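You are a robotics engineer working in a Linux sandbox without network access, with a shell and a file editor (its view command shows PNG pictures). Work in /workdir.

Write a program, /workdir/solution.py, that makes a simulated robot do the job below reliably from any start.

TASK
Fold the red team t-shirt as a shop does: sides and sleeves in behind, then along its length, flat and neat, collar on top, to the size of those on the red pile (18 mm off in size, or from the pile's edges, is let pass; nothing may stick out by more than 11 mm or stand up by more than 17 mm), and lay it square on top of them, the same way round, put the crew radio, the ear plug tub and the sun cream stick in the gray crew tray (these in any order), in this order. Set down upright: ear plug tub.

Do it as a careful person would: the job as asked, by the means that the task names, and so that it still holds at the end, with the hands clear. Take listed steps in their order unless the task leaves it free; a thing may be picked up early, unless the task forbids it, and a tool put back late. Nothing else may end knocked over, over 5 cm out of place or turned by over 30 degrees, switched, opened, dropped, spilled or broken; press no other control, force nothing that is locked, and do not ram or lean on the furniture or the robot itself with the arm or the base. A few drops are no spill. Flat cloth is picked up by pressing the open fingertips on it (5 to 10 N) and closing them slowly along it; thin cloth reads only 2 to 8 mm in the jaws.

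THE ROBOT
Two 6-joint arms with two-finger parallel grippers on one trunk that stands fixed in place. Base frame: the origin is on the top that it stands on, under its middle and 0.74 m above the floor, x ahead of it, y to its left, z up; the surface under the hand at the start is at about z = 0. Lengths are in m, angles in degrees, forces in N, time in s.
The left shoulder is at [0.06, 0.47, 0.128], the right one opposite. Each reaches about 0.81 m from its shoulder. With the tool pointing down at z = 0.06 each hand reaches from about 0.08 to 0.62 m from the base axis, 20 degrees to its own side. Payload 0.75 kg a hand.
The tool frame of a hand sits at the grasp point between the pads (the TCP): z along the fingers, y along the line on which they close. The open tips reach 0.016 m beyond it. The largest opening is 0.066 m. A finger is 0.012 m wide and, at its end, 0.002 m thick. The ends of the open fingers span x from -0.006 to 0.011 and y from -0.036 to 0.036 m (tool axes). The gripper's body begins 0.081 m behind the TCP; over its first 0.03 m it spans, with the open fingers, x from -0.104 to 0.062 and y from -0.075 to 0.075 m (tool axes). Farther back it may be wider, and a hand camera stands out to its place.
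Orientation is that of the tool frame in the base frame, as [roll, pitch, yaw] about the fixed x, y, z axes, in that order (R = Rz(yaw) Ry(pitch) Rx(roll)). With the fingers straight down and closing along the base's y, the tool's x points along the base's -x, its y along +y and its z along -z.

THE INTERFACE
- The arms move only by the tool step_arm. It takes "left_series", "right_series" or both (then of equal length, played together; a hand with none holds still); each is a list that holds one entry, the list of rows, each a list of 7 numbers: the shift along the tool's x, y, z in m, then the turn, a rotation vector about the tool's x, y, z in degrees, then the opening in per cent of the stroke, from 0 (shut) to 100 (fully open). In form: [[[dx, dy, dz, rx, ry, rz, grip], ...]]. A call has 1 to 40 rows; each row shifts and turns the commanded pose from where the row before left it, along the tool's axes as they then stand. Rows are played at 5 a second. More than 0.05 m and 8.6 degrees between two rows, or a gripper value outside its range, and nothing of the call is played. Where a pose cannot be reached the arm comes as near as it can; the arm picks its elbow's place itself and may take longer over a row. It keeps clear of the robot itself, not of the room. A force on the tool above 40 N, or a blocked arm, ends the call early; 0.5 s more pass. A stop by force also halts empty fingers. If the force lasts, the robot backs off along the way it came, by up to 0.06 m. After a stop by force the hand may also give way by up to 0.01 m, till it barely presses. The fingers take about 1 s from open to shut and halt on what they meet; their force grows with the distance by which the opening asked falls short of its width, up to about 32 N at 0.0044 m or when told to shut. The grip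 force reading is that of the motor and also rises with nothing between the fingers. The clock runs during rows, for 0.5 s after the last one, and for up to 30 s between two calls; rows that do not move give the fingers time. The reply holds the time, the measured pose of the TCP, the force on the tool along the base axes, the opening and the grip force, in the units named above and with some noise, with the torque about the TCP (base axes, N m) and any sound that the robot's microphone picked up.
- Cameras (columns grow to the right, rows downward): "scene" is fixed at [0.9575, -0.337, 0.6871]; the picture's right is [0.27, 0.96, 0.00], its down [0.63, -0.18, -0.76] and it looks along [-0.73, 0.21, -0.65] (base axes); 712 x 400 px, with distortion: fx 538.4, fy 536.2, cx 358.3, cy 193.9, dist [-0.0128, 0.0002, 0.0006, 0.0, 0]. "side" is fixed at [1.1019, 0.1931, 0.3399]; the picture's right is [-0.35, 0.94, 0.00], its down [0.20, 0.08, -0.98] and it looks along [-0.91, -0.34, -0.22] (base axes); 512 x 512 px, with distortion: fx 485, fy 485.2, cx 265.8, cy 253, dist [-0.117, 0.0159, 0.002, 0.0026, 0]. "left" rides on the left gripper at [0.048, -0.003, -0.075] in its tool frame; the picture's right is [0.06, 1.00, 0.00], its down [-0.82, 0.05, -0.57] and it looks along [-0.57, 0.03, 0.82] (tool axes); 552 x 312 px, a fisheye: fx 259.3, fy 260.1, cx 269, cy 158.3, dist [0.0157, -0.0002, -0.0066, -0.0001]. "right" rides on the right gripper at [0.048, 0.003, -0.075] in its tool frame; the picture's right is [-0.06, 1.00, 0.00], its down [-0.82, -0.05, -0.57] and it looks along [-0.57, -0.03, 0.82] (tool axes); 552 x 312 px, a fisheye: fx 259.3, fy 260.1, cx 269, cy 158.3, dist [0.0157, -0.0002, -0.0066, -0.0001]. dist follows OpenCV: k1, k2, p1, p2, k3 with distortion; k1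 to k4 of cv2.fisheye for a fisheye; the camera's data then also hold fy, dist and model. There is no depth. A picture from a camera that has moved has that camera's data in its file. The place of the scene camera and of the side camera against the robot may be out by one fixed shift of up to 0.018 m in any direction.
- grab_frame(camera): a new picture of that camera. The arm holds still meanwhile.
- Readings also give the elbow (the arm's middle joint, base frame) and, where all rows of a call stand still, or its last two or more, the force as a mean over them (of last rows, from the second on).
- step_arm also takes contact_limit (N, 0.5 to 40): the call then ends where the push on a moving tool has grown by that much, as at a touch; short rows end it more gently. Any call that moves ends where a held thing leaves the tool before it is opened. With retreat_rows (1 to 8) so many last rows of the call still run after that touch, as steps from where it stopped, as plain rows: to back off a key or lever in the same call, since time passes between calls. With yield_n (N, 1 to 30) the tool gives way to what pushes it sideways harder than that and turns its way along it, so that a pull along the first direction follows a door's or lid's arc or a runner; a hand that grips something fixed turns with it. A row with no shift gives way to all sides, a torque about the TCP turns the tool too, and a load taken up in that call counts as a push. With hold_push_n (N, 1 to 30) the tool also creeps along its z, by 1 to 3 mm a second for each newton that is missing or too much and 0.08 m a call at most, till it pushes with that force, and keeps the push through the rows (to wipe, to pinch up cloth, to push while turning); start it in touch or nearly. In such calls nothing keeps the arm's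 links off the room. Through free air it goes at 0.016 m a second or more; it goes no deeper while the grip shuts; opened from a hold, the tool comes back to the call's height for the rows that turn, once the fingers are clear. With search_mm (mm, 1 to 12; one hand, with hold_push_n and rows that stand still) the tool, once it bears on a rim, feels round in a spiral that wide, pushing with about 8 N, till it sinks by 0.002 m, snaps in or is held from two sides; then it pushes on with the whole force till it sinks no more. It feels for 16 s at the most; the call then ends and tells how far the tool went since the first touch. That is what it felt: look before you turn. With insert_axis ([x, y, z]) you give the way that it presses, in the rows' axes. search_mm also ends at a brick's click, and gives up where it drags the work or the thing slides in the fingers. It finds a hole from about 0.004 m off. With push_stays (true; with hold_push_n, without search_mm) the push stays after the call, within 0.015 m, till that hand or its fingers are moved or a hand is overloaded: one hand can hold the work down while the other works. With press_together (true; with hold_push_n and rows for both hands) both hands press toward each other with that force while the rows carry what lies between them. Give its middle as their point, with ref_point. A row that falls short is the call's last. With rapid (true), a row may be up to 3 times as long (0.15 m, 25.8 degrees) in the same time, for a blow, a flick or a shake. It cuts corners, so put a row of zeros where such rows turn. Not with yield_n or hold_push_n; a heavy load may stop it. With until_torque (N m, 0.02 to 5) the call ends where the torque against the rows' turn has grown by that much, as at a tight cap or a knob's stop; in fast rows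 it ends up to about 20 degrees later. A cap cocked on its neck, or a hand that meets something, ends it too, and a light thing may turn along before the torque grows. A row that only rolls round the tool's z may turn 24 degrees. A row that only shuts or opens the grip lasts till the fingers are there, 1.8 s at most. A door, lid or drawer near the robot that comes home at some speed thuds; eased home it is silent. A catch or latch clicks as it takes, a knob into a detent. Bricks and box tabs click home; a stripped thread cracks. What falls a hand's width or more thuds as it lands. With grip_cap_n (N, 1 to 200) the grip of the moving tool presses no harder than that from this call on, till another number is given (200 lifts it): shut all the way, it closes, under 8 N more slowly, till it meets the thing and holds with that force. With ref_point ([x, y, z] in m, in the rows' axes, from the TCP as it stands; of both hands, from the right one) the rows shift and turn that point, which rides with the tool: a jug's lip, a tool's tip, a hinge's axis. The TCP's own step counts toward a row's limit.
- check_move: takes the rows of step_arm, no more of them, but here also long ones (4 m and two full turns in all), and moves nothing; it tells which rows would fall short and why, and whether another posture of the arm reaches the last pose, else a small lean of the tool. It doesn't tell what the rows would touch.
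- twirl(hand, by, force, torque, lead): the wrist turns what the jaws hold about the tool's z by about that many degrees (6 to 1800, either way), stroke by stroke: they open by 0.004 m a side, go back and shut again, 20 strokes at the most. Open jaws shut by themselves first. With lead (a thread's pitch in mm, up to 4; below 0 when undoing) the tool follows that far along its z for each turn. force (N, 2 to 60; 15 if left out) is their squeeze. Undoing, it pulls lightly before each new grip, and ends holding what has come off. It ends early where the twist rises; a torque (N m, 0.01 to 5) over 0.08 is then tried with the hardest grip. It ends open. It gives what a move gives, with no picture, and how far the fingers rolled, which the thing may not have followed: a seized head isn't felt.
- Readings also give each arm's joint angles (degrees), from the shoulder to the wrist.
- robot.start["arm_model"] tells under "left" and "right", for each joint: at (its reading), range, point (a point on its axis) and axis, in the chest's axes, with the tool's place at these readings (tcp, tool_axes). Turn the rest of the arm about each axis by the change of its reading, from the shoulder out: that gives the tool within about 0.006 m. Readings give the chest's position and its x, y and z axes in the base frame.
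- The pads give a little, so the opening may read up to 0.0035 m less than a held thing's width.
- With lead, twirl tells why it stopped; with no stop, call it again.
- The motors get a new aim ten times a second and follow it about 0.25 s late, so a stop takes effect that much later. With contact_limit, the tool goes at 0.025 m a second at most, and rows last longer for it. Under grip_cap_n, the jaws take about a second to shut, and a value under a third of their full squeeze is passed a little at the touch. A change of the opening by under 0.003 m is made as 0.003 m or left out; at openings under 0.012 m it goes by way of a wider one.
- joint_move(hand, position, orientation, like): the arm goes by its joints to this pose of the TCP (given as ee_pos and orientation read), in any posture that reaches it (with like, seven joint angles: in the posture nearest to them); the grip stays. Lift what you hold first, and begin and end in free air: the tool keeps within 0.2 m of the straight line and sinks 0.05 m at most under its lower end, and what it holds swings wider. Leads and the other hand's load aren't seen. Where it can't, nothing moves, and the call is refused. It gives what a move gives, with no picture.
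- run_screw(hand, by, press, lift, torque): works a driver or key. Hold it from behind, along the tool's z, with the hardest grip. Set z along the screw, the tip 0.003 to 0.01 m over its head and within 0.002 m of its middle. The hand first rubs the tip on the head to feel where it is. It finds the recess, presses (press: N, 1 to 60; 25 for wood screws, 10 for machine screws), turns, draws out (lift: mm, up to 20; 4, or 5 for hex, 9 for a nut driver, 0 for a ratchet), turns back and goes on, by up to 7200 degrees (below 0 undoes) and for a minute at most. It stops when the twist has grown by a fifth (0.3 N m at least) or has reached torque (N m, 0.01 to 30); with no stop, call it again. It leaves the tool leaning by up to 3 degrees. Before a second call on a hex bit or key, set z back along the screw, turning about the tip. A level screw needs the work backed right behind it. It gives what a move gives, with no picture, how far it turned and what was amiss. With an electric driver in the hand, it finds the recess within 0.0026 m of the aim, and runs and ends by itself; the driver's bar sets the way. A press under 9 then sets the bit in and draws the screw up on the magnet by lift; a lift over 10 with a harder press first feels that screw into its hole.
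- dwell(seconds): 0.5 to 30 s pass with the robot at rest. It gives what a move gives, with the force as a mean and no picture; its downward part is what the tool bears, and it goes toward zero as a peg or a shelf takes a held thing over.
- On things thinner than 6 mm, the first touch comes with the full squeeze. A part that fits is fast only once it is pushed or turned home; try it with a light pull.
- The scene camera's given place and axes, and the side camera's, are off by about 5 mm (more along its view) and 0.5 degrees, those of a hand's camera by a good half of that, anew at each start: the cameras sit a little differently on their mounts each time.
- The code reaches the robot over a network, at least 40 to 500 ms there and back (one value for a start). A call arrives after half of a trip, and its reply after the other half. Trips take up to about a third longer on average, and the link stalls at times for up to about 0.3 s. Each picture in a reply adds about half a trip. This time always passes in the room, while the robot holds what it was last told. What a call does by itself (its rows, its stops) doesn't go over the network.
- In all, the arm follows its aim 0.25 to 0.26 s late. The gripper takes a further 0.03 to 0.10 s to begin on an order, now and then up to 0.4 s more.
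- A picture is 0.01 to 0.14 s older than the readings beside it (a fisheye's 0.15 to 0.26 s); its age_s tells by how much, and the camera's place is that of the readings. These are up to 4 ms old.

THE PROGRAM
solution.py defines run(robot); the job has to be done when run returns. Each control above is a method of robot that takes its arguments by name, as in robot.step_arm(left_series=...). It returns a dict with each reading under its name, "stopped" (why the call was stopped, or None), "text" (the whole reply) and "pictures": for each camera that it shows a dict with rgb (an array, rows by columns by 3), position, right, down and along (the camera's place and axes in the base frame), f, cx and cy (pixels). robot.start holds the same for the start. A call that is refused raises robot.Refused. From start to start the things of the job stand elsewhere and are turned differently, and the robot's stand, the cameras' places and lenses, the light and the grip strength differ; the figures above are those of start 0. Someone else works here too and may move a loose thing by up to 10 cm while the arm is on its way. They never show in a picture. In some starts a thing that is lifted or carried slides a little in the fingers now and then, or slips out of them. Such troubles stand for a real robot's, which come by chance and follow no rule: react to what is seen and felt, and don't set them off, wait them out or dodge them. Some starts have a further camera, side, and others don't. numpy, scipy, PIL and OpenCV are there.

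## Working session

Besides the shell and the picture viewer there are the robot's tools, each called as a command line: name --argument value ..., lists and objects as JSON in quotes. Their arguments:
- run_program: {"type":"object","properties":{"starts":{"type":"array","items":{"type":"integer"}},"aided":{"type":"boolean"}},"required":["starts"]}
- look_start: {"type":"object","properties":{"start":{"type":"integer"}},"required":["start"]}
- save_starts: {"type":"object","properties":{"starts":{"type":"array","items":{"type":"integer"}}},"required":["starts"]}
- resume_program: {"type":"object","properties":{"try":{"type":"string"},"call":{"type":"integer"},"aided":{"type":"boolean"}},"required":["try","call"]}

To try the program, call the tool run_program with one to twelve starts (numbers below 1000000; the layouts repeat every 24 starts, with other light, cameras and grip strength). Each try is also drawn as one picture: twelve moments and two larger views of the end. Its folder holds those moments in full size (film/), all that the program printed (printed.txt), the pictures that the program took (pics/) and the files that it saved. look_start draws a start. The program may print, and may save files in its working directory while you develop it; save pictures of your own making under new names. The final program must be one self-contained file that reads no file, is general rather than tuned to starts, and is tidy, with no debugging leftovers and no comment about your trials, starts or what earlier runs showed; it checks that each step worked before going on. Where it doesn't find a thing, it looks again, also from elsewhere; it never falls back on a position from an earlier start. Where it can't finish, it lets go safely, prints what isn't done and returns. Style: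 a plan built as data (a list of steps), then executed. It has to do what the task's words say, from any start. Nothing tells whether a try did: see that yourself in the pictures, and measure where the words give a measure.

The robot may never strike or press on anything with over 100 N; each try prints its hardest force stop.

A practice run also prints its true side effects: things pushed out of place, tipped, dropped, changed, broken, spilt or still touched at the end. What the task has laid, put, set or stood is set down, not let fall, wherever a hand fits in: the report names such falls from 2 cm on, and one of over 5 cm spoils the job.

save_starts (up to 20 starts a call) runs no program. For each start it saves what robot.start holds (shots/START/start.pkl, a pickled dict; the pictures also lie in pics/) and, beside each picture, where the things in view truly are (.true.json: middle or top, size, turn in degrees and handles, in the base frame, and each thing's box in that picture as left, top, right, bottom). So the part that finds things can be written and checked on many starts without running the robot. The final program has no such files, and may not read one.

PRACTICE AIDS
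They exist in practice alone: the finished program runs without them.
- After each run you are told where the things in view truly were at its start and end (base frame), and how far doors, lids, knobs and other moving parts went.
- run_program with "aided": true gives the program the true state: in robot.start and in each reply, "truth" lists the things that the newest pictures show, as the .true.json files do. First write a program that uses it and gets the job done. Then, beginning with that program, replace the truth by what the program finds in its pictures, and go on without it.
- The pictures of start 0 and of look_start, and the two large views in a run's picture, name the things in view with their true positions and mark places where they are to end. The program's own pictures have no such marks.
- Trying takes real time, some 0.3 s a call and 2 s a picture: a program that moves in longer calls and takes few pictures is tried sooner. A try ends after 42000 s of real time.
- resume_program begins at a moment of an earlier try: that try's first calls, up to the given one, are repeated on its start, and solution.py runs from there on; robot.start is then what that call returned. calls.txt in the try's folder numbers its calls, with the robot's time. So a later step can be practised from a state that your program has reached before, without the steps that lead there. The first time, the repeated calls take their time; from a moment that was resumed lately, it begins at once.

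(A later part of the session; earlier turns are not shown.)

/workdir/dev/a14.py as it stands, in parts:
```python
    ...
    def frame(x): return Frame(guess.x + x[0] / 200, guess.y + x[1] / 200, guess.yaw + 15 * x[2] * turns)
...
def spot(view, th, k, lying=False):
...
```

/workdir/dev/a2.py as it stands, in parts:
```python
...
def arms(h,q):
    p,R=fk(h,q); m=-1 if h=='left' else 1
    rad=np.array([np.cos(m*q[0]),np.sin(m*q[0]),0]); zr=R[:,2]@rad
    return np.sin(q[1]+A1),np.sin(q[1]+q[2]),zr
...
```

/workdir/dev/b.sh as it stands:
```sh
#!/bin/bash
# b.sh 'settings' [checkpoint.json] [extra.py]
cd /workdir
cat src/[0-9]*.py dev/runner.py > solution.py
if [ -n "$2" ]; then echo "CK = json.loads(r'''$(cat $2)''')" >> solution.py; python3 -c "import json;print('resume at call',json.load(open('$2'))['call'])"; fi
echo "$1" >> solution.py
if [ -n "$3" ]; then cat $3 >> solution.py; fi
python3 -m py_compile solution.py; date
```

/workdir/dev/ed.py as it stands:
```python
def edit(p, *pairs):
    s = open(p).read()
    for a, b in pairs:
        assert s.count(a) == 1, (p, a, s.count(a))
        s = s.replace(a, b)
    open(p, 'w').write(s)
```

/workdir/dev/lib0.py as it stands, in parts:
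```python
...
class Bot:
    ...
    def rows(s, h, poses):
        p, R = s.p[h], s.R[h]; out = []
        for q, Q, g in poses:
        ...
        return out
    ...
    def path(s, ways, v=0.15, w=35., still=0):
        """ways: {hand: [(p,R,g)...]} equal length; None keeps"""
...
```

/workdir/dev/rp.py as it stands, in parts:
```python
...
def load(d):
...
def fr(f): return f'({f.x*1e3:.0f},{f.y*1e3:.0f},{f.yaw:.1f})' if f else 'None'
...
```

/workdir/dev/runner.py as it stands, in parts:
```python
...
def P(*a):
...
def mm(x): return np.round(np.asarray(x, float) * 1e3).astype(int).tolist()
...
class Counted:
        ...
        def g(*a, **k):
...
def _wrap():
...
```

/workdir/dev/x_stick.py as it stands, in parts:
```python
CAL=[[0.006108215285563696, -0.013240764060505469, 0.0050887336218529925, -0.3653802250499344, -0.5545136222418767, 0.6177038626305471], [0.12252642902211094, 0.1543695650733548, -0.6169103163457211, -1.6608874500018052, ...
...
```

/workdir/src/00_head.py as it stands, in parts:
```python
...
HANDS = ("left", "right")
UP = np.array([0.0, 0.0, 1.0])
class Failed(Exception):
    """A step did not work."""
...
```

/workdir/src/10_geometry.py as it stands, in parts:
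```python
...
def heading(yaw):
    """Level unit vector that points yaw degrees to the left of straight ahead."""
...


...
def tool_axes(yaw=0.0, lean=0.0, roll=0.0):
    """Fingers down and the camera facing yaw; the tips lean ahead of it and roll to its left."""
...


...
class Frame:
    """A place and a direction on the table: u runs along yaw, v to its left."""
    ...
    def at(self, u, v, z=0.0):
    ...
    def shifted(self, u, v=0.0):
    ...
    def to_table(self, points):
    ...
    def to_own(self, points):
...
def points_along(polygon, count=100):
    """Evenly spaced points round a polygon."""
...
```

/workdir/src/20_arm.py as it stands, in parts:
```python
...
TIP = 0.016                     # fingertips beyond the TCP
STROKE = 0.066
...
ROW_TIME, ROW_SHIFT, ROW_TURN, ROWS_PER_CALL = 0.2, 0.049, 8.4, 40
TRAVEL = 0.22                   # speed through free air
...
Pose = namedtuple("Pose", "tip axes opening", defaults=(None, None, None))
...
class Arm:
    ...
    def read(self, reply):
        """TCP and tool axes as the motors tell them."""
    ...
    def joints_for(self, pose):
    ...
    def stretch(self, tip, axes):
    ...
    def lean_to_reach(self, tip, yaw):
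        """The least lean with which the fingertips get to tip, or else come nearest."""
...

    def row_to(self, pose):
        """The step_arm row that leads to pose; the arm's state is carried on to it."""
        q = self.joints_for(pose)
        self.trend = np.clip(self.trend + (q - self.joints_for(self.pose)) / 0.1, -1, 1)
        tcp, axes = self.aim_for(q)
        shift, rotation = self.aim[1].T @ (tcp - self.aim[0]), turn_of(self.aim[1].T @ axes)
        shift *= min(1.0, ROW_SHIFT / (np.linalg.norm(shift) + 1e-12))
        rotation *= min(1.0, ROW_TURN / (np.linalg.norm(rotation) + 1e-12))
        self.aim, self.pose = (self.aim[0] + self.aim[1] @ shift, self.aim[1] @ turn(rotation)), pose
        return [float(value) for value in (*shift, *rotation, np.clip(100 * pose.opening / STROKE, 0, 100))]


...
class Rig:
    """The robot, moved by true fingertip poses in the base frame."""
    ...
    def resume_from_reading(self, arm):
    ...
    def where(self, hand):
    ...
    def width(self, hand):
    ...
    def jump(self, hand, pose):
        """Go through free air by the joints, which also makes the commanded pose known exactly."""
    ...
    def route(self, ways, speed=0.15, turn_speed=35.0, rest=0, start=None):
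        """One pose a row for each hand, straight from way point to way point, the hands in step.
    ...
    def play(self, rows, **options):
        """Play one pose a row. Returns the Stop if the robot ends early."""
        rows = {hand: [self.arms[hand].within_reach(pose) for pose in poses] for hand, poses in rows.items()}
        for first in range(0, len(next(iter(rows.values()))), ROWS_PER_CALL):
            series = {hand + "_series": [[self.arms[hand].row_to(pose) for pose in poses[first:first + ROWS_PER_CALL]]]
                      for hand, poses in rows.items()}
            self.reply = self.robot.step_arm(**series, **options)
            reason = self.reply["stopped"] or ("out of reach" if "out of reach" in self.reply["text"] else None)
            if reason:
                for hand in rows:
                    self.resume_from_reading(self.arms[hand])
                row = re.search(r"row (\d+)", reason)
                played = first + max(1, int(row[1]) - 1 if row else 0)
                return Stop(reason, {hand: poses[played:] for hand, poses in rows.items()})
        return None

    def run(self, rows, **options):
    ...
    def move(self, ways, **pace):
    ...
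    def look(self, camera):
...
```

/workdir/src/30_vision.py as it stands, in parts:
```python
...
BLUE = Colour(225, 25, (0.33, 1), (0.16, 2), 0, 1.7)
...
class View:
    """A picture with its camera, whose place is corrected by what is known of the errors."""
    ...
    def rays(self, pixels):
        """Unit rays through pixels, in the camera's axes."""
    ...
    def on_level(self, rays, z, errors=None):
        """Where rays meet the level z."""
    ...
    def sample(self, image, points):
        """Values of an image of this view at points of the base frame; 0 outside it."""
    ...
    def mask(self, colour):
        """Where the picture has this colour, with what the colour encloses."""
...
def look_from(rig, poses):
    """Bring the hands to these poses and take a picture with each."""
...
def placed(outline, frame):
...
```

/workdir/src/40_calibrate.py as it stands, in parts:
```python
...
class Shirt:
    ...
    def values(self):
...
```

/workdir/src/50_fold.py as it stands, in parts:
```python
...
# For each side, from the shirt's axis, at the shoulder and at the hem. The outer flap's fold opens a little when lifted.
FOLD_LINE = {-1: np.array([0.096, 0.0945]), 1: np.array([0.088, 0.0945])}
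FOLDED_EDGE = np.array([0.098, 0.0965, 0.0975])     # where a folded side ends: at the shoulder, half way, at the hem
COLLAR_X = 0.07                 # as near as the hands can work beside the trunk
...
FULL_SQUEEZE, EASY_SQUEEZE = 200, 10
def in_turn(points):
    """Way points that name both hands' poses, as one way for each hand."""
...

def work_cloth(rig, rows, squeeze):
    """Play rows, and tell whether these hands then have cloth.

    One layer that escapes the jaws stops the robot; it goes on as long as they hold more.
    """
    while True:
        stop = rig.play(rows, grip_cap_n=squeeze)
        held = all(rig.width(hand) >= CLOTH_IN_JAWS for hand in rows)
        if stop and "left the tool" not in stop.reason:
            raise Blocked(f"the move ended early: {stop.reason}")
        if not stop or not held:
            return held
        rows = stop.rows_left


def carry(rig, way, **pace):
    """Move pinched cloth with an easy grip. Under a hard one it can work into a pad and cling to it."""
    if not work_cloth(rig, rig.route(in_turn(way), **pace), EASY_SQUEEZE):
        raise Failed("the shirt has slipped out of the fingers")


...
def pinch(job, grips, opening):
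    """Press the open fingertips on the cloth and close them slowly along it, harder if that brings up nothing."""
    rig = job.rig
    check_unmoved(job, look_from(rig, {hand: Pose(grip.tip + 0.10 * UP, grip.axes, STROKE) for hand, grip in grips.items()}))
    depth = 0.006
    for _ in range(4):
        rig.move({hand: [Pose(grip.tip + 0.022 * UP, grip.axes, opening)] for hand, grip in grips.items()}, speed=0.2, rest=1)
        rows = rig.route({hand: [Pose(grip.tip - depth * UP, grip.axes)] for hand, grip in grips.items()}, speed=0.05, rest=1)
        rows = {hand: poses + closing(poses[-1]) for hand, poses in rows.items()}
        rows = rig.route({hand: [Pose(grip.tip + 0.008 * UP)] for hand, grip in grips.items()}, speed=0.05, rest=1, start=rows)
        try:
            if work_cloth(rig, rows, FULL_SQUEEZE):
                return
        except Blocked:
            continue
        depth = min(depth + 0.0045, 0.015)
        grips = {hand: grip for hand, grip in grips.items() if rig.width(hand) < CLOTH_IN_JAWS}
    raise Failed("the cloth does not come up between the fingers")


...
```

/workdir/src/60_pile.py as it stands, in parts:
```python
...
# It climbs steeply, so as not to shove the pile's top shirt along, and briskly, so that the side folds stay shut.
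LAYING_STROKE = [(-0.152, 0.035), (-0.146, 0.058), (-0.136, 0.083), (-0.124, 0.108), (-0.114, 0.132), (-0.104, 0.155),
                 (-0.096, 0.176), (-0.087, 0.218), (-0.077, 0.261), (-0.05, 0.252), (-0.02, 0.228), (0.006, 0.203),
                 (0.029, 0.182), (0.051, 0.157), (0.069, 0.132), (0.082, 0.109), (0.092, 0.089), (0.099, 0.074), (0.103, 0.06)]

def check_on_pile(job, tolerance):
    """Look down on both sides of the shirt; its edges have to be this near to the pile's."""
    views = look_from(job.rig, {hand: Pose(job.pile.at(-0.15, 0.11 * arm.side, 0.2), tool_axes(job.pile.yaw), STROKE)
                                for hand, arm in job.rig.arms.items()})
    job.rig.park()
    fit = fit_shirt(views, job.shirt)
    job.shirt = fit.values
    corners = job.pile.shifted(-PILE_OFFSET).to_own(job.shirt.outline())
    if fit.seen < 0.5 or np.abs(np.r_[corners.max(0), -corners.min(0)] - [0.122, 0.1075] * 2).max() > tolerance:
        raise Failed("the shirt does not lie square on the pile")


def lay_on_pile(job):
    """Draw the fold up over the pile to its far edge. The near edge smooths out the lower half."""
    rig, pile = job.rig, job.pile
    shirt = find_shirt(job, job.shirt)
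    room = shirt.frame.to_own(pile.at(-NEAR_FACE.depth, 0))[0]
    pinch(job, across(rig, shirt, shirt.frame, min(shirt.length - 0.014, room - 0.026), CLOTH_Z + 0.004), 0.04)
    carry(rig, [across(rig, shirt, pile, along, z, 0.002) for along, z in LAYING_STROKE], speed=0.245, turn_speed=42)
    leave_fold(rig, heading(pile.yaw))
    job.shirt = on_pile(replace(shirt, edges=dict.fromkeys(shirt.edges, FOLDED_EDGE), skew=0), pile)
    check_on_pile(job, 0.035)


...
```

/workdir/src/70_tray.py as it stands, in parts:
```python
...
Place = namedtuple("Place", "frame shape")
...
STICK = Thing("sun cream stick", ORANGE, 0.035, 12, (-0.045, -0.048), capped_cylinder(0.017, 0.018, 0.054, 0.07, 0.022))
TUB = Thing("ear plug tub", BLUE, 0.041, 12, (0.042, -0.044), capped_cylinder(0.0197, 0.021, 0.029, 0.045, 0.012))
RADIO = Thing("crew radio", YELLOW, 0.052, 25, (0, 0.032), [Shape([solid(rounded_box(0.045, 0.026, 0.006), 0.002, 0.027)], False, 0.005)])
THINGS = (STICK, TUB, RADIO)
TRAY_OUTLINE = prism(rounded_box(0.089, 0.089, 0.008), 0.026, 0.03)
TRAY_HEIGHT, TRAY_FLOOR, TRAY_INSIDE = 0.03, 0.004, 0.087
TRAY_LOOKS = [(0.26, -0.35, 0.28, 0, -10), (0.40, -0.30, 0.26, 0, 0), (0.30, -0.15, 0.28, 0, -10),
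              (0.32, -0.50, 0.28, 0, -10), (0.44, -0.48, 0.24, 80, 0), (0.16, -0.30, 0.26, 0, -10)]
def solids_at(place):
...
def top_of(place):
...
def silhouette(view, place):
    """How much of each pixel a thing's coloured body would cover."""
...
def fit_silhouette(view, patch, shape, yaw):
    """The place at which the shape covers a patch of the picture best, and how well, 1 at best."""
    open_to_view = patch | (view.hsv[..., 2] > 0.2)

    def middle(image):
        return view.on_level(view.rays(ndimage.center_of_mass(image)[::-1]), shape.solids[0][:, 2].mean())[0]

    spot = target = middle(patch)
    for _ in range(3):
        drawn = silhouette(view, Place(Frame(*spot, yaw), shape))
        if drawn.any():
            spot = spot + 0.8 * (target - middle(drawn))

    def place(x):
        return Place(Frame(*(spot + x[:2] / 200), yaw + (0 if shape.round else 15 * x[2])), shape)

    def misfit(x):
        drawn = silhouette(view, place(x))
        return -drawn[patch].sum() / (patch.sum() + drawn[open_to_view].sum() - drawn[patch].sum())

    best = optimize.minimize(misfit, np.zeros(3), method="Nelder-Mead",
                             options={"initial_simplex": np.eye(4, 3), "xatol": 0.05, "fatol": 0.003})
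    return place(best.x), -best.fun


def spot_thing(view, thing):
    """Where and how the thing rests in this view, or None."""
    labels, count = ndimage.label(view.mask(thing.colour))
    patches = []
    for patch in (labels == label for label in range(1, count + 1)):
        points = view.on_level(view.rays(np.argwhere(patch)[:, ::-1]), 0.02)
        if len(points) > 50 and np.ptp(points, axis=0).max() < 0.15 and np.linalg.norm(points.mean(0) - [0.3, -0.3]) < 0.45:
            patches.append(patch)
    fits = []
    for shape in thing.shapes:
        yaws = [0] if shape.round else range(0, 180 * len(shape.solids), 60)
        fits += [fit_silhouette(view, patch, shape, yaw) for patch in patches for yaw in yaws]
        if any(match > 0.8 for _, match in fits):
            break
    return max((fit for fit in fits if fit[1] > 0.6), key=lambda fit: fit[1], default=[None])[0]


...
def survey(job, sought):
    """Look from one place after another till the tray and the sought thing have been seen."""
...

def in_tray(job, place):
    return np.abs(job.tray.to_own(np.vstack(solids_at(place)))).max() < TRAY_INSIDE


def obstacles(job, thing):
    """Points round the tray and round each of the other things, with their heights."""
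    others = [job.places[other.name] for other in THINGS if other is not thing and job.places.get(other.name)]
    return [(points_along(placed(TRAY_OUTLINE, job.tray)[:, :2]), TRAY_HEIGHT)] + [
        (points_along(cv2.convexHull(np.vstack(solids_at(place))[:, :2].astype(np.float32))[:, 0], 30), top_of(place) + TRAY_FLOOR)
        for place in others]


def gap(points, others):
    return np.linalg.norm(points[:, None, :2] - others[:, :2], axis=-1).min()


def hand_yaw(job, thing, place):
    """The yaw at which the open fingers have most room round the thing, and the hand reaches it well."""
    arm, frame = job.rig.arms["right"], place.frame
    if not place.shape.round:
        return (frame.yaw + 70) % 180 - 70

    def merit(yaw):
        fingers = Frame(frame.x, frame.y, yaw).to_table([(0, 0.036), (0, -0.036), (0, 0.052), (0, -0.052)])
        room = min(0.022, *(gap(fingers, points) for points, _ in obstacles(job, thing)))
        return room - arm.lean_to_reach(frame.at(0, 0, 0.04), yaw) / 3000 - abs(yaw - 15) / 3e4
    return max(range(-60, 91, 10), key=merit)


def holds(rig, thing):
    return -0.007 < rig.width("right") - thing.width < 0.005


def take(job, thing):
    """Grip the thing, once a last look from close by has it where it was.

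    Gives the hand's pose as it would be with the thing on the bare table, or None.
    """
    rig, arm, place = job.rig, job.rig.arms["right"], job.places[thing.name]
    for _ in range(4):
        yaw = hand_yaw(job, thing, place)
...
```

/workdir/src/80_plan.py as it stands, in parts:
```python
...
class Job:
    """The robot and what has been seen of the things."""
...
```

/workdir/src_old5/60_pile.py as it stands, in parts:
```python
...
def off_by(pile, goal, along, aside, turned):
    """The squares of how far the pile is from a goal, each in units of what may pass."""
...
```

```bash
cd /workdir && cp -r src src_old8 && cat dev/ed.py && cat > dev/t5.py <<'E'
import sys; sys.path.insert(0,'/workdir/dev')
from rp import *
rig,views=load('/workdir/runs/087_start225')
for v in views:
    if v.camera=='right' and v.n>=267:
        labels,count=ndimage.label(v.mask(BLUE)); out=[]
        for l in range(1,count+1):
            patch=labels==l; pts=v.on_level(v.rays(np.argwhere(patch)[:,::-1]),0.02)
            if np.linalg.norm(pts.mean(0)-[.427,-.344])<.06:
                p,m=fit_silhouette(v,patch,TUB.shapes[0],0); out.append((len(pts),fr(p.frame),round(float(m),2)))
        s=spot_thing(v,STICK)
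        print(v.n,out,'| stick',s and (fr(s.frame),s.shape.round))
E
OMP_NUM_THREADS=1 python3 dev/t5.py
```

```text
def edit(p, *pairs):
    s = open(p).read()
    for a, b in pairs:
        assert s.count(a) == 1, (p, a, s.count(a))
        s = s.replace(a, b)
    open(p, 'w').write(s)
267 [(114, '(434,-349,0.0)', 0.54), (21, '(438,-327,0.0)', 0.12)] | stick None
269 [(55, '(430,-346,0.0)', 0.59)] | stick ('(355,-346,21.6)', False)
271 [] | stick None
273 [] | stick None
276 [(146, '(427,-341,0.0)', 0.47)] | stick ('(356,-335,0.0)', True)
278 [(97, '(438,-355,0.0)', 0.4), (23, '(449,-330,0.0)', 0.1)] | stick ('(378,-341,0.0)', True)
286 [(108, '(434,-349,0.0)', 0.52), (28, '(440,-330,0.0)', 0.16)] | stick None
289 [] | stick None
299 [(116, '(434,-349,0.0)', 0.56), (20, '(438,-331,0.0)', 0.12)] | stick None
301 [(112, '(433,-349,0.0)', 0.55), (5, '(435,-332,0.0)', 0.03), (8, '(438,-336,0.0)', 0.05)] | stick None
303 [(14, '(437,-339,0.0)', 0.17)] | stick ('(339,-351,200.3)', False)
305 [(103, '(433,-349,0.0)', 0.54), (11, '(438,-327,0.0)', 0.07)] | stick None
307 [(5, '(427,-352,0.0)', 0.08), (19, '(434,-341,0.0)', 0.25)] | stick ('(339,-352,201.2)', False)
310 [] | stick None
312 [] | stick None
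314 [(143, '(427,-341,0.0)', 0.47)] | stick ('(356,-335,0.0)', True)
316 [(100, '(438,-358,0.0)', 0.42), (18, '(446,-330,0.0)', 0.08)] | stick ('(378,-340,0.0)', True)
```

```bash
cd /workdir && python3 - <<'E'
import sys; sys.path.insert(0,'dev')
from ed import edit
edit('src/70_tray.py',
('''    """The place at which the shape covers a patch of the picture best, and how well, 1 at best."""
    open_to_view = patch | (view.hsv[..., 2] > 0.2)
''','''    """The place at which the shape covers a patch of the picture best, and how well, 1 at best.

    The fingers and other coloured things may hide a part of it, and a label may lie within it.
    """
    enclosed = cv2.fillConvexPoly(np.zeros(patch.shape, np.uint8), cv2.convexHull(np.argwhere(patch)[:, ::-1].astype(np.int32)), 1)
    open_to_view = patch | (view.hsv[..., 2] > 0.2) & (view.hsv[..., 1] < 0.45) & (enclosed == 0)
'''),
('''def spot_thing(view, thing):
    """Where and how the thing rests in this view, or None."""
    labels, count = ndimage.label(view.mask(thing.colour))
    patches = []
    for patch in (labels == label for label in range(1, count + 1)):
        points = view.on_level(view.rays(np.argwhere(patch)[:, ::-1]), 0.02)
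        if len(points) > 50 and np.ptp(points, axis=0).max() < 0.15 and np.linalg.norm(points.mean(0) - [0.3, -0.3]) < 0.45:
            patches.append(patch)
    fits = []
''','''def patches_of(view, colour):
    """The small patches of a colour on the right half of the table. Those that lie close together count as one."""
    labels, count = ndimage.label(view.mask(colour))
    spots = {}
    for label in range(1, count + 1):
        points = view.on_level(view.rays(np.argwhere(labels == label)[:, ::-1]), 0.02)
        if np.ptp(points, axis=0).max() < 0.15 and np.linalg.norm(points.mean(0) - [0.3, -0.3]) < 0.45:
            spots[label] = points.mean(0)
    groups = {tuple(label for label in spots if np.linalg.norm(spots[label] - spot) < 0.05) for spot in spots.values()}
    return [patch for patch in (np.isin(labels, group) for group in groups) if patch.sum() > 50]


def spot_thing(view, thing):
    """Where and how the thing rests in this view, or None."""
    patches, fits = patches_of(view, thing.colour), []
'''))
E
cat > dev/t6.py <<'E'
# compare spot_thing of src_old8 and src on all tray pictures of unaided runs
import sys; sys.path.insert(0,'/workdir/dev')
from rp import *
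import time
from multiprocessing import Pool
OLD={}; exec(''.join(open(f).read() for f in sorted(glob.glob('/workdir/src_old8/[0-9]*.py'))),OLD)
def best(g,view,thing):
    rec=[]; f0=g['fit_silhouette']
    def f(*a): r=f0(*a); rec.append(r[1]); return r
    g['fit_silhouette']=f; p=g['spot_thing'](view,thing); g['fit_silhouette']=f0
    return p and (p.frame.x,p.frame.y,p.frame.yaw,p.shape.round), max(rec,default=0)
def one(d):
    rig,views=load(d); n0=[v.n for v in views if v.camera=='left'][-1]; out=[]
    for v in views:
        if v.camera=='right' and v.n>n0:
            for k in range(3): out.append((d[-3:],v.n,k,best(OLD,v,OLD['THINGS'][k]),best(globals(),v,THINGS[k])))
    return out
if __name__=='__main__':
    R=sum(Pool(4).map(one,[d for a in sys.argv[1:] for d in sorted(glob.glob(f'/workdir/runs/{a}*'))]),[])
    f=lambda r: (f'({r[0][0]*1e3:.0f},{r[0][1]*1e3:.0f},{"up" if r[0][3] else "ly%.0f"%r[0][2]})' if r[0] else 'None')+f' {r[1]:.2f}'
    for s,n,k,a,b in R:
        if bool(a[0])!=bool(b[0]) or a[0] and (np.hypot(a[0][0]-b[0][0],a[0][1]-b[0][1])>.003 or a[0][3]!=b[0][3]): print(s,n,THINGS[k].name[-5:],f(a),'->',f(b))
    for k in range(3):
        D=np.array([[b[0][0]-a[0][0],b[0][1]-a[0][1],a[1],b[1]] for s,n,kk,a,b in R if kk==k and a[0] and b[0]])
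        print(THINGS[k].name,len(D),np.median(D,0)*[1e3,1e3,1,1],np.percentile(D[:,2:],5,axis=0))
E
time OMP_NUM_THREADS=1 python3 dev/t6.py 087
```

```text
217 240 radio None 0.59 -> (430,-211,ly162) 0.00
217 242 radio None 0.60 -> (429,-211,ly163) 0.00
217 257 radio None 0.58 -> (429,-212,ly163) 0.00
217 263 stick (271,-409,ly119) 0.82 -> (274,-402,ly115) 0.00
218 244 stick (276,-463,ly127) 0.78 -> (289,-461,up) 0.00
222 256 radio None 0.56 -> (516,-202,ly40) 0.00
222 271 radio None 0.59 -> (542,-212,ly81) 0.00
222 280 stick None 0.59 -> (286,-400,up) 0.00
224 259 radio (556,-274,ly-18) 0.73 -> (545,-271,ly157) 0.00
225 250 stick None 0.57 -> (365,-342,ly202) 0.00
225 252 stick (340,-351,ly200) 0.90 -> (367,-341,ly201) 0.00
225 254 stick None 0.56 -> (364,-342,ly202) 0.00
225 267 stick None 0.56 -> (365,-342,ly203) 0.00
225 267 g tub None 0.54 -> (434,-348,up) 0.00
225 269 stick (355,-346,ly22) 0.93 -> (367,-342,ly202) 0.00
225 269 g tub None 0.59 -> (430,-345,up) 0.00
225 273 stick None 0.57 -> (366,-326,up) 0.00
225 273 radio (590,-206,ly-7) 0.68 -> (525,-162,ly109) 0.00
225 276 stick (356,-335,up) 0.62 -> (382,-332,ly20) 0.00
225 278 stick (378,-341,up) 0.67 -> (365,-342,ly202) 0.00
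225 278 g tub None 0.40 -> (438,-350,up) 0.00
225 286 stick None 0.55 -> (364,-341,ly204) 0.00
225 286 g tub None 0.52 -> (434,-348,up) 0.00
225 299 stick None 0.56 -> (385,-333,ly22) 0.00
225 299 g tub None 0.56 -> (434,-349,up) 0.00
225 301 stick None 0.55 -> (364,-341,ly204) 0.00
225 301 g tub None 0.55 -> (434,-348,up) 0.00
225 303 stick (339,-351,ly200) 0.93 -> (382,-334,ly22) 0.00
225 305 stick None 0.55 -> (385,-334,ly22) 0.00
225 305 g tub None 0.54 -> (433,-349,up) 0.00
225 307 stick (339,-352,ly201) 0.94 -> (382,-335,ly23) 0.00
225 312 radio None 0.54 -> (384,-268,ly-2) 0.00
225 314 stick (356,-335,up) 0.61 -> (368,-337,ly200) 0.00
225 316 stick (378,-340,up) 0.66 -> (366,-341,ly205) 0.00
225 316 g tub None 0.42 -> (438,-350,up) 0.00
sun cream stick 118 [-0.001 -0.021  0.765  0.   ] [0.619 0.   ]
ear plug tub 133 [-0.002 -0.01   0.81   0.   ] [0.672 0.   ]
crew radio 151 [-0.081 -0.058  0.876  0.   ] [0.728 0.   ]
real	2m4.476s
user	3m44.014s
sys	0m5.442s
```

```bash
cd /workdir && python3 - <<'E'
import sys; sys.path.insert(0,'dev')
from ed import edit
edit('src/70_tray.py',
('''    open_to_view = patch | (view.hsv[..., 2] > 0.2) & (view.hsv[..., 1] < 0.45) & (enclosed == 0)
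''','''    elsewhere = np.where((view.hsv[..., 2] > 0.2) & (view.hsv[..., 1] < 0.45) & (enclosed == 0), 1, 0.15) * ~patch
'''),
('''        return -drawn[patch].sum() / (patch.sum() + drawn[open_to_view].sum() - drawn[patch].sum())
''','''        return -drawn[patch].sum() / (patch.sum() + (drawn * elsewhere).sum())
'''))
s=open('src/70_tray.py').read()
i=s.index('def in_tray(job, place):')
s=s[:i]+'''def in_tray(job, place):
    return np.abs(job.tray.to_own(np.vstack(solids_at(place)))).max() < TRAY_INSIDE


def tipped(thing, place):
    return thing is TUB and not place.shape.round


def footprint(place):
    return points_along(cv2.convexHull(np.vstack(solids_at(place))[:, :2].astype(np.float32))[:, 0], 30)


def obstacles(job, thing):
    """Points round the tray and round each of the other things, with their heights."""
    others = [job.places[other.name] for other in THINGS if other is not thing and job.places.get(other.name)]
    return ([(points_along(placed(TRAY_OUTLINE, job.tray)[:, :2]), TRAY_HEIGHT)]
            + [(footprint(place), top_of(place) + TRAY_FLOOR) for place in others])


def gap(points, others):
    return np.linalg.norm(points[:, None, :2] - others[:, :2], axis=-1).min()


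def free_slot(job, thing):
    """The thing's slot in the tray, or the nearest place with room if something lies in the way."""
    outline = footprint(job.places[thing.name]._replace(frame=Frame(0, 0, 0)))
    covered, around = np.vstack([outline, outline / 2]), np.vstack([points for points, _ in obstacles(job, thing)])

    def merit(slot):
        return min(gap(job.tray.shifted(*slot).to_table(covered), around), 0.008) - np.hypot(*(slot - thing.slot)) / 50
    shifts = np.stack(np.meshgrid(*[np.arange(-0.12, 0.121, 0.006)] * 2), -1).reshape(-1, 2)
    slots = [slot for slot in thing.slot + shifts if np.abs(slot + outline).max() < TRAY_INSIDE]
    return job.tray.shifted(*max(slots, key=merit))


def hand_yaw(job, thing, place):
    """The yaw at which the open fingers have most room round the thing, and the hand reaches it well."""
    arm, frame = job.rig.arms["right"], place.frame
    if not place.shape.round:
        return (frame.yaw + 70) % 180 - 70

    def merit(yaw):
        fingers = Frame(frame.x, frame.y, yaw).to_table([(0, 0.036), (0, -0.036), (0, 0.052), (0, -0.052)])
        room = min(0.022, *(gap(fingers, points) for points, _ in obstacles(job, thing)))
        return room - arm.lean_to_reach(frame.at(0, 0, 0.04), yaw) / 3000 - abs(yaw - 15) / 3e4
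    return max(range(-60, 91, 10), key=merit)


def look_closely(job, thing):
    """Bring the open hand over the thing and see from there where it is."""
    rig, place = job.rig, job.places[thing.name]
    for _ in range(4):
        yaw = hand_yaw(job, thing, place)
        lean = rig.arms["right"].lean_to_reach(place.frame.at(0, 0, 0.04), yaw)
        above = Pose(place.frame.at(0, 0, max(top_of(place) + 0.03, 0.09)) - 0.035 * heading(yaw), tool_axes(yaw, lean), STROKE)
        rig.move({"right": [above._replace(tip=above.tip + 0.03 * UP)]}, speed=TRAVEL)
        expected, place = place, spot_thing(*look_from(rig, {"right": above}), thing)
        if not place:
            raise Failed("it is no longer where it was seen")
        job.places[thing.name] = place
        if np.linalg.norm(place.frame.at(0, 0) - expected.frame.at(0, 0)) < 0.015 and place.shape is expected.shape:
            break
    return place


def check_hold(rig, thing):
    if not -0.007 < rig.width("right") - thing.width < 0.005:
        raise Failed("it is not between the fingers")


def take(job, thing, grip):
    rig, clear = job.rig, top_of(job.places[thing.name]) + 0.02
    rig.move({"right": [grip._replace(tip=np.r_[grip.tip[:2], clear])]}, speed=0.1)
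    rig.move({"right": [grip]}, speed=0.07, rest=1)
    rig.run({"right": [grip._replace(opening=0)] * 3}, grip_cap_n=thing.force)
    check_hold(rig, thing)


def lift(job, thing, height):
    """Lift the gripped thing. If the hand's camera then has it elsewhere, it has slid and is put back."""
    rig, grip = job.rig, job.rig.arms["right"].pose
    before = rig.look("right")
    near = ndimage.binary_dilation(silhouette(before, job.places[thing.name]), iterations=12)
    rig.move({"right": [grip._replace(tip=grip.tip + height * UP)]}, speed=0.08)
    was, now = (view.mask(thing.colour) & near for view in (before, rig.look("right")))
    check_hold(rig, thing)
    if (was & now).sum() < 0.6 * (was | now).sum():
        rig.run(rig.route({"right": [grip]}, speed=0.05), grip_cap_n=thing.force / 3)
        raise Failed("it has slid in the fingers")


def move_thing(job, thing, spot, level):
    """Carry the thing just high enough to a spot, and set it down on that level."""
    rig, place = job.rig, job.places[thing.name]
    yaw, floor = hand_yaw(job, thing, place), TRAY_FLOOR if in_tray(job, place) else 0
    lean = rig.arms["right"].lean_to_reach(place.frame.at(0, 0, 0.04), yaw)

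    def grip(frame, z, yaw, opening):
        ahead = 0.002 + 0.012 * np.tan(np.radians(lean))
        return Pose(frame.at(0, 0, z + place.shape.grip_z) + ahead * heading(yaw), tool_axes(yaw, lean), opening)

    way = np.linspace(place.frame.at(0, 0), spot.at(0, 0), 20)
    height = 0.016 + max([TRAY_HEIGHT] + [top for points, top in obstacles(job, thing) if gap(way, points) < thing.width / 2 + 0.014])
    take(job, thing, grip(place.frame, floor, yaw, STROKE))
    lift(job, thing, height - floor)
    yaw = hand_yaw(job, thing, place._replace(frame=spot))
    rig.move({"right": [grip(spot, height, yaw, 0)]}, speed=0.12, rest=1)
    check_hold(rig, thing)
    rig.move({"right": [grip(spot, level - 0.002, yaw, 0)]}, speed=0.05, rest=2)


def stand_up(job, thing):
    """Grip the lying thing aslant from the side of its cap, and turn it on its foot."""
    rig, place = job.rig, job.places[thing.name]
    yaw = hand_yaw(job, thing, place)
    first, last = (-40, 50) if heading(yaw) @ heading(place.frame.yaw) > 0 else (50, -40)

    def grip(lean, z, opening):
        axes = tool_axes(yaw, lean)
        return Pose(place.frame.at(0, 0, z) + TIP * axes[:, 2], axes, opening)

    rig.move({"right": [grip(first, 0.12, STROKE)]}, speed=TRAVEL)
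    take(job, thing, grip(first, top_of(place) / 2, STROKE))
    rig.move({"right": [grip(first, 0.045, 0), grip(last, 0.045, 0)]}, speed=0.08, rest=1)
    check_hold(rig, thing)
    rig.move({"right": [grip(last, np.ptp(np.vstack(place.shape.solids)[:, 0]) / 2 - 0.001, 0)]}, speed=0.04, rest=2)


def raise_hand(rig, hand):
    """Open the fingers just enough and go straight up."""
    arm = rig.arms[hand]
    rig.move({hand: [Pose(None, None, max(arm.pose.opening, min(rig.width(hand) + 0.018, STROKE)))]}, rest=2)
    rig.move({hand: [Pose(np.array([*arm.pose.tip[:2], max(arm.pose.tip[2], 0.12)]))]}, speed=0.12)


def put_in_tray(job, thing):
    """Do what the thing still needs, till it is seen in the tray. A tipped tub is first stood up on the bare table."""
    rig = job.rig

    def done(place):
        return in_tray(job, place) and not tipped(thing, place)

    for _ in range(9):
        if done(survey(job, thing)):
            return
        try:
            place = look_closely(job, thing)
            if done(place):
                return raise_hand(rig, "right")
            if not tipped(thing, place):
                move_thing(job, thing, free_slot(job, thing), TRAY_FLOOR)
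            elif off_by(replace(place.frame, yaw=hand_yaw(job, thing, place)), BARE_SPOT, 0.04, 0.04, 30) < 1:
                stand_up(job, thing)
            else:
                move_thing(job, thing, BARE_SPOT, 0)
            raise_hand(rig, "right")
        except Failed as trouble:
            print(f"{thing.name}: {trouble}; trying again")
            raise_hand(rig, "right")
            rig.jump("right", rig.arms["right"].rest_pose)
    raise Failed(f"the {thing.name} does not get to rest in the tray as it should")


def check_tray(job):
    for thing in THINGS:
        put_in_tray(job, thing)


'''
s=s.replace('''TRAY_LOOKS = [''','''BARE_SPOT = Frame(0.34, -0.04, -15)     # where the open shirt lay
TRAY_LOOKS = [''')
open('src/70_tray.py','w').write(s)

edit('src/20_arm.py',
('''    def row_to(self, pose):
        """The step_arm row that leads to pose; the arm's state is carried on to it."""
''','''    def row_to(self, pose, rapid):
        """The step_arm row that leads to pose; the arm's state is carried on to it."""
'''),
('''        shift *= min(1.0, ROW_SHIFT / (np.linalg.norm(shift) + 1e-12))
        rotation *= min(1.0, ROW_TURN / (np.linalg.norm(rotation) + 1e-12))
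''','''        for part, limit in ((shift, ROW_SHIFT), (rotation, ROW_TURN)):
            part *= min(1.0, limit * (3 if rapid else 1) / (np.linalg.norm(part) + 1e-12))
'''),
('''            series = {hand + "_series": [[self.arms[hand].row_to(pose) for pose in poses[first:first + ROWS_PER_CALL]]]
                      for hand, poses in rows.items()}
''','''            series = {hand + "_series": [[self.arms[hand].row_to(pose, options.get("rapid"))
                                          for pose in poses[first:first + ROWS_PER_CALL]]] for hand, poses in rows.items()}
'''))
edit('src/50_fold.py',
('def work_cloth(rig, rows, squeeze):','def work_cloth(rig, rows, **options):'),
('stop = rig.play(rows, grip_cap_n=squeeze)','stop = rig.play(rows, **options)'),
('def carry(rig, way, **pace):','def carry(rig, way, rapid=False, **pace):'),
('work_cloth(rig, rig.route(in_turn(way), **pace), EASY_SQUEEZE)','work_cloth(rig, rig.route(in_turn(way), **pace), grip_cap_n=EASY_SQUEEZE, rapid=rapid)'),
('work_cloth(rig, rows, FULL_SQUEEZE)','work_cloth(rig, rows, grip_cap_n=FULL_SQUEEZE)'),
('np.array([0.096, 0.0945]), 1: np.array([0.088, 0.0945])','np.array([0.094, 0.0945]), 1: np.array([0.086, 0.0945])'),
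('np.array([0.098, 0.0965, 0.0975]) ','np.array([0.096, 0.0955, 0.0975]) '))
s=open('src/60_pile.py').read()
i=s.index('LAYING_STROKE = ['); j=s.index('\n\n\ndef check_on_pile')
s=s[:i]+'''LAYING_STROKE = [(-0.152, 0.035), (-0.146, 0.058), (-0.136, 0.083), (-0.122, 0.112), (-0.106, 0.15), (-0.092, 0.2),
                 (-0.077, 0.266), (-0.035, 0.245), (0.006, 0.205), (0.045, 0.165), (0.069, 0.132), (0.082, 0.109),
                 (0.092, 0.089), (0.099, 0.074), (0.103, 0.06)]'''+s[j:]
s=s.replace('for along, z in LAYING_STROKE], speed=0.245, turn_speed=42)','for along, z in LAYING_STROKE], rapid=True, speed=0.7, turn_speed=100)')
open('src/60_pile.py','w').write(s)
E
sed -i 's/best(globals(),v,THINGS\[k\])/best(vars(sys.modules["rp"]),v,THINGS[k])/' dev/t6.py
cat src/[0-9]*.py > /tmp/s.py && python3 -m pyflakes /tmp/s.py; OMP_NUM_THREADS=1 python3 dev/t6.py 087 | cut -c1-90; cat dev/dry.py | head -60
```

```text
216 222 radio (573,-199,ly10) 0.87 -> None 0.54
217 263 stick (271,-409,ly119) 0.82 -> (273,-406,ly118) 0.87
218 244 stick (276,-463,ly127) 0.78 -> (289,-461,up) 0.80
222 280 stick None 0.59 -> (286,-400,up) 0.68
223 306 radio (618,-245,ly18) 0.84 -> None 0.47
224 237 radio (539,-269,ly177) 0.82 -> None 0.42
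224 259 radio (556,-274,ly-18) 0.73 -> None 0.46
225 250 stick None 0.57 -> (365,-341,ly202) 0.79
225 252 stick (340,-351,ly200) 0.90 -> (382,-336,ly22) 0.82
225 254 stick None 0.56 -> (364,-341,ly202) 0.75
225 257 radio (626,-171,ly65) 0.77 -> None 0.48
225 267 stick None 0.56 -> (366,-342,ly204) 0.78
225 267 g tub None 0.54 -> (434,-348,up) 0.76
225 269 stick (355,-346,ly22) 0.93 -> (367,-341,ly201) 0.82
225 273 radio (590,-206,ly-7) 0.68 -> None 0.41
225 276 stick (356,-335,up) 0.62 -> (382,-332,ly21) 0.81
225 278 stick (378,-341,up) 0.67 -> (365,-342,ly202) 0.76
225 278 g tub None 0.40 -> (437,-350,up) 0.62
225 286 stick None 0.55 -> (365,-341,ly204) 0.75
225 286 g tub None 0.52 -> (434,-348,up) 0.75
225 299 stick None 0.56 -> (385,-334,ly21) 0.76
225 299 g tub None 0.56 -> (434,-349,up) 0.76
225 301 stick None 0.55 -> (365,-341,ly204) 0.75
225 301 g tub None 0.55 -> (434,-348,up) 0.74
225 303 stick (339,-351,ly200) 0.93 -> (368,-341,ly202) 0.81
225 305 stick None 0.55 -> (385,-334,ly20) 0.77
225 305 g tub None 0.54 -> (433,-349,up) 0.75
225 307 stick (339,-352,ly201) 0.94 -> (382,-335,ly22) 0.83
225 314 stick (356,-335,up) 0.61 -> (383,-332,ly20) 0.81
225 316 stick (378,-340,up) 0.66 -> (366,-342,ly204) 0.78
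225 316 g tub None 0.42 -> (437,-350,up) 0.63
sun cream stick 118 [-0.008 -0.037  0.765  0.84 ] [0.619 0.735]
ear plug tub 133 [-0.005 -0.01   0.81   0.819] [0.672 0.68 ]
crew radio 145 [ 0.029 -0.037  0.889  0.919] [0.731 0.782]
import glob, json, sys, os
exec(''.join(open(f).read() for f in sorted(glob.glob('/workdir/src/[0-9]*.py'))))
np.set_printoptions(linewidth=200, suppress=True, precision=3)
LIM = np.array([(-175, 175), (-104, 70), (2, 178), (-175, 175), (-105, 126), (-175, 175)])
def layout(s):
    T = sum((json.load(open(f))['things'] for f in glob.glob(f'/workdir/shots/{s}/pics/*.true.json')), [])
    sh = [t for t in T if t['name'] == 'red team t-shirt'][0]; p = max((t for t in T if 'folded' in t['name']), key=lambda t: t['centre'][2], default={'centre': {0: (.33,.53), 3: (.40,.48), 7: (.45,.5), 9: (.37,.53), 11: (.4,.5), 14: (.35,.42), 21: (.36,.52)}.get(s), 'yaw': {0: 117, 9: 72}.get(s, 95)})
    return Frame(sh['own_corners'][0][0] - SHIRT_LENGTH, sh['centre'][1], 0), Frame(*p['centre'][:2], p['yaw'] - 90), T
class Dry(Rig):
    def __init__(s):
        s.arms = {n: Arm(n) for n in HANDS}; s.log = []
        for a in s.arms.values(): a.pose = a.rest_pose; a.aim_guessed = False
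    def where(s, h): p = s.arms[h].pose; return p._replace(tip=p.tip)
    def width(s, h): return 0.006
    def jump(s, h, p): s.arms[h].pose = p
    def look(s, c): return None
    def play(s, rows, **o):
        for h, poses in rows.items():
            a = s.arms[h]
            for p in poses:
                r = a.within_reach(p); q = a.joints_for(r); s.log.append((h, q, np.linalg.norm(turn_of(r.axes.T @ p.axes)), r)); a.pose = r
def find_shirt(job, expected): job.shirt = expected; return expected
def find_pile(job):
    global PUSHES; look_over(job.rig, job.pile); PUSHES.append(f'({job.pile.x:.2f},{job.pile.y:.2f},{job.pile.yaw:.0f})'); return job.pile
PUSHES = []
def feel_table(rig): return dict.fromkeys(HANDS, 0.004)
def check_unmoved(job, views): pass
def fit_shirt(views, guess): return Fit(guess, 0.5, 1)
if __name__ == '__main__':
  for s in (list(map(int, sys.argv[1:])) or range(24)):
    F, Pl, T = layout(s); job = Job(Dry(), Shirt(F), Pl, Pl); out = []
    for step in PLAN:
        if step.name in ('shirt', 'pile', 'stick', 'tub', 'radio', 'tray'): continue
        job.rig.log = []
        try: step.action(job, *step.arguments)
        except Failed as e: out.append(f'{step.name} FAILED {e}'); break
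        for h in HANDS:
            L = [l for l in job.rig.log if l[0] == h]
            if not L: continue
            Q = np.array([l[1] for l in L]); m = np.minimum(Q - LIM[:, 0], LIM[:, 1] - Q).min(0); tilt = max(l[2] for l in L); jumpq = np.abs(np.diff(Q, axis=0)).max() if len(Q) > 1 else 0
            base = min(np.hypot(*(l[3].tip - .1 * l[3].axes[:, 2] - job.rig.arms[h].shoulder)[:2]) + 10 * max(0, l[3].tip[2] - .07) for l in L)
            if base < .185: out.append(f'{step.name}/{h[0]} base {base:.3f}')
            if m.min() < 2 or tilt > 30 or jumpq > 25: out.append(f'{step.name}/{h[0]} q{m.argmin()+1}:{m.min():.0f} tilt {tilt:.0f} dq {jumpq:.0f}')
        if step.name in ('length',): out.append(f'pkg({job.shirt.frame.x:.3f},{job.shirt.frame.y:.3f})')
        if step.name in ('fetch', 'return'): out.append('\n    ' + step.name + ''.join(PUSHES)); PUSHES.clear()
    print(s, f'x0 {F.x:.3f} y {F.y:.2f} pile({Pl.x:.3f},{Pl.y:.3f},{Pl.yaw:.0f})', '; '.join(out), flush=True)
python3.13: No module named pyflakes
```

```bash
cd /workdir && python3 - <<'E'
import sys; sys.path.insert(0,'dev')
from ed import edit
edit('src/70_tray.py',
('''    return max((fit for fit in fits if fit[1] > 0.6), key=lambda fit: fit[1], default=[None])[0]
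''','''
    def merit(fit):
        """A lying thing's body looks much the same either way round; its cap is the bright end."""
        return fit[1] + 0.2 * view.sample(view.hsv[..., 2], solids_at(fit[0])[-1].mean(0).reshape(1, 1, 3)).item()
    return max((fit for fit in fits if fit[1] > 0.6), key=merit, default=[None])[0]
'''))
E
cat > dev/t7.py <<'E'
import sys; sys.path.insert(0,'/workdir/dev')
from rp import *
rig,views=load('/workdir/runs/087_start225')
print([ (v.n,)+((fr(s.frame),) if s else ()) for v in views if v.camera=='right' and v.n>=250 for s in [spot_thing(v,STICK)] if s])
v=views[-1]; arm=rig.arms['right']
for thing in THINGS:
    for shape in thing.shapes:
        f=Frame(.45,-.3,0); v.joints=arm.joints_for(Pose(f.at(.002,0,shape.grip_z),tool_axes(0)))
        a=silhouette(v,Place(f,shape))>.5; near=ndimage.binary_dilation(a,iterations=12); out=[]
        for s in (2,4,6,8,10,14,20,30):
            b=(silhouette(v,Place(f,shape._replace(solids=[p-s/1e3*UP for p in shape.solids])))>.5)&near; out.append(round(float((a&b).sum()/(a|b).sum()),2))
        print(thing.name,shape.round,a.sum(),out)
LIM = np.array([(-175, 175), (-104, 70), (2, 178), (-175, 175), (-105, 126), (-175, 175)])
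for dx,dy,dyaw in ((0,0,0),(.03,0,0),(-.03,0,0),(0,.03,0),(0,0,25),(0,0,-25)):
    for lean,z in ((50,.12),(50,.021),(0,.045),(-40,.021),(-40,.12)):
        A=tool_axes(BARE_SPOT.yaw+dyaw,lean); p=Pose(BARE_SPOT.at(dx,dy,z)+TIP*A[:,2],A); q=arm.joints_for(p)
        print(f'{arm.stretch(p.tip,A):.3f}/{np.minimum(q-LIM[:,0],LIM[:,1]-q).min():.0f}',end='  ')
    print()
E
OMP_NUM_THREADS=1 python3 dev/t7.py
```

```text
[(250, '(365,-341,201.9)'), (252, '(382,-336,21.5)'), (254, '(364,-341,202.8)'), (267, '(366,-342,203.5)'), (269, '(356,-346,22.8)'), (276, '(382,-332,21.0)'), (278, '(365,-342,202.5)'), (286, '(365,-341,204.0)'), (299, '(365,-341,204.2)'), (301, '(365,-341,203.3)'), (303, '(356,-346,21.9)'), (305, '(365,-342,203.2)'), (307, '(357,-345,23.9)'), (314, '(383,-332,19.8)'), (316, '(366,-342,204.2)')]
sun cream stick True 3521 [0.9, 0.81, 0.73, 0.66, 0.6, 0.48, 0.35, 0.18]
sun cream stick False 18797 [0.96, 0.91, 0.87, 0.84, 0.8, 0.74, 0.65, 0.54]
ear plug tub True 1315 [0.82, 0.68, 0.56, 0.45, 0.37, 0.22, 0.06, 0.0]
ear plug tub False 15797 [0.94, 0.88, 0.83, 0.78, 0.74, 0.65, 0.55, 0.43]
crew radio False 38632 [0.96, 0.93, 0.9, 0.87, 0.84, 0.78, 0.71, 0.61]
0.501/39  0.487/30  0.525/34  0.566/17  0.583/18  
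0.502/39  0.488/30  0.534/32  0.582/12  0.598/11  
0.502/39  0.488/30  0.516/36  0.552/20  0.569/23  
0.530/33  0.517/25  0.553/28  0.592/8  0.608/5  
0.439/50  0.423/40  0.525/34  0.608/-4  0.624/-6  
0.565/24  0.552/18  0.525/34  0.514/28  0.532/36  
```

```bash
cd /workdir && python3 - <<'E'
import sys; sys.path.insert(0,'dev')
from ed import edit
edit('src/70_tray.py',
('Frame(0.34, -0.04, -15) ','Frame(0.34, -0.05, 5)   '),
('BARE_SPOT, 0.04, 0.04, 30)','BARE_SPOT, 0.04, 0.04, 22)'),
('< 0.6 * (was | now)','< 0.5 * (was | now)'))
s=open('dev/x_stick.py').read()
open('dev/x_tub.py','w').write(s[:s.index('def run')]+'''
TILT = globals().get('TILT', 62)
def run(robot):
    _wrap(); g = globals()
    rig = Rig(Counted(robot, 207)); job = Job(rig)
    rig.scene_errors = np.array(CAL[0])
    for h, e in zip(HANDS, CAL[1:]):
        a = rig.arms[h]; a.errors = np.array(e); rig.resume_from_reading(a)
    a = rig.arms['right']; a.pose = a.pose._replace(opening=0)
    def tr(tag):
        rig.look('scene'); P('  ##', tag, [(t['name'][-5:], mm(t['centre']), t['yaw'], t.get('tilt')) for t in rig.robot.merged.values() if any(k in t['name'] for k in ('stick', 'tub', 'radio'))])
    l0, r0 = g['lift'], g['raise_hand']
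    def l(job, thing, height):
        try: l0(job, thing, height)
        finally:
            v = [View(rig, 'right', c) for c in VIEWS[-2:]]; m = [x.mask(thing.colour)[:250, 150:400] for x in v]; P('   IoU', (m[0] & m[1]).sum() / (m[0] | m[1]).sum(), m[0].sum())
    def r(rig, hand): r0(rig, hand); tr('raised')
    g['lift'], g['raise_hand'] = l, r
    try:
        rig.run({'right': [a.pose._replace(opening=STROKE)] * 4}); raise_hand(rig, 'right'); rig.jump('right', a.rest_pose)
        put_in_tray(job, STICK)
        survey(job, TUB); p = look_closely(job, TUB)
        take(job, TUB, Pose(p.frame.at(0, 0, 0.018), tool_axes(0), STROKE))
        rig.move({'right': [Pose(p.frame.at(0, 0, 0.1)), Pose(job.tray.at(0.03, 0.03, 0.1), tool_axes(DROP_YAW, TILT)), Pose(job.tray.at(0.03, 0.03, 0.045))]}, rest=1)
        raise_hand(rig, 'right'); rig.jump('right', a.rest_pose); P('== TUB')
        put_in_tray(job, TUB); P('== RADIO'); put_in_tray(job, RADIO); P('== CHECK'); check_tray(job); tr('end')
    except Failed as e: P('Not done', e)
    pickle.dump(VIEWS, open('v.pkl', 'wb'))
''')
E
dev/b.sh "DROP_YAW=30" "" dev/x_tub.py
```

```text
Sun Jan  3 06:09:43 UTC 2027
```

resume_program --try "087_start225" --call 207 --aided true

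```text
start 225: the program ran to its end; ended at 438 s after 32 calls; force stops 0; side effects: te plugs is still touched; picture: runs/089_start225/film.png
truly, at the start (base frame, m): red team t-shirt middle [0.371, 0.1, 0.002], its own corners (two of the hem, then the upper outer ends) [[0.631, -0.082, 0.002], [0.631, 0.282, 0.003], [0.244, 0.374, 0.003], [0.244, -0.174, 0.003]], the middle of its top edge [0.147, 0.1, 0.002], 100% lying open; crew radio middle [0.572, -0.193, 0.015], turned 92.0 degrees; gray crew tray top [0.385, -0.3, 0.004], turned 90.0 degrees; ear plug tub middle [0.528, -0.337, 0.023], turned 80.0 degrees; sun cream stick middle [0.548, -0.406, 0.035], turned 70.0 degrees; gray crew tray middle [0.385, -0.3, 0.015], turned 90.0 degrees
truly, at the end (base frame, m): red team t-shirt middle [0.377, 0.535, 0.052], its own corners (two of the hem, then the upper outer ends) [[0.241, 0.508, 0.043], [0.278, 0.606, 0.048], [0.307, 0.494, 0.055], [0.342, 0.59, 0.051]], the middle of its top edge [0.258, 0.551, 0.047], 29% lying open; crew radio middle [0.572, -0.193, 0.015], turned 92.0 degrees; gray crew tray top [0.385, -0.3, 0.004], turned 90.0 degrees; ear plug tub middle [0.433, -0.289, 0.104], turned 107.0 degrees; sun cream stick middle [0.34, -0.35, 0.039], turned 108.0 degrees; gray crew tray middle [0.385, -0.3, 0.015], turned 90.0 degrees; folded team t-shirt middle [0.36, 0.545, 0.031], turned 79.0 degrees; folded team t-shirt middle [0.359, 0.552, 0.01], turned 80.0 degrees
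   STOP 239 step_arm None | time_s: 438.1 left_ee_pos: [0.2376, 0.3694, 0.2552] left_orientation: [177.7, -0.8, 180.0] left_ft_force: [1.8, -0.8, -0.6] left_wrist_torque: [-0.03, 0.02, -0.06] left_width: 0.066 left_grip_force: 0.0 left_joint angles: [31.1, -27.8, 0.0, 111.4, -1.6, 98.3, 30.8] left_elbow: [-0.0149, 0.5151, 0.42
Not done the move ended early: out of reach
```

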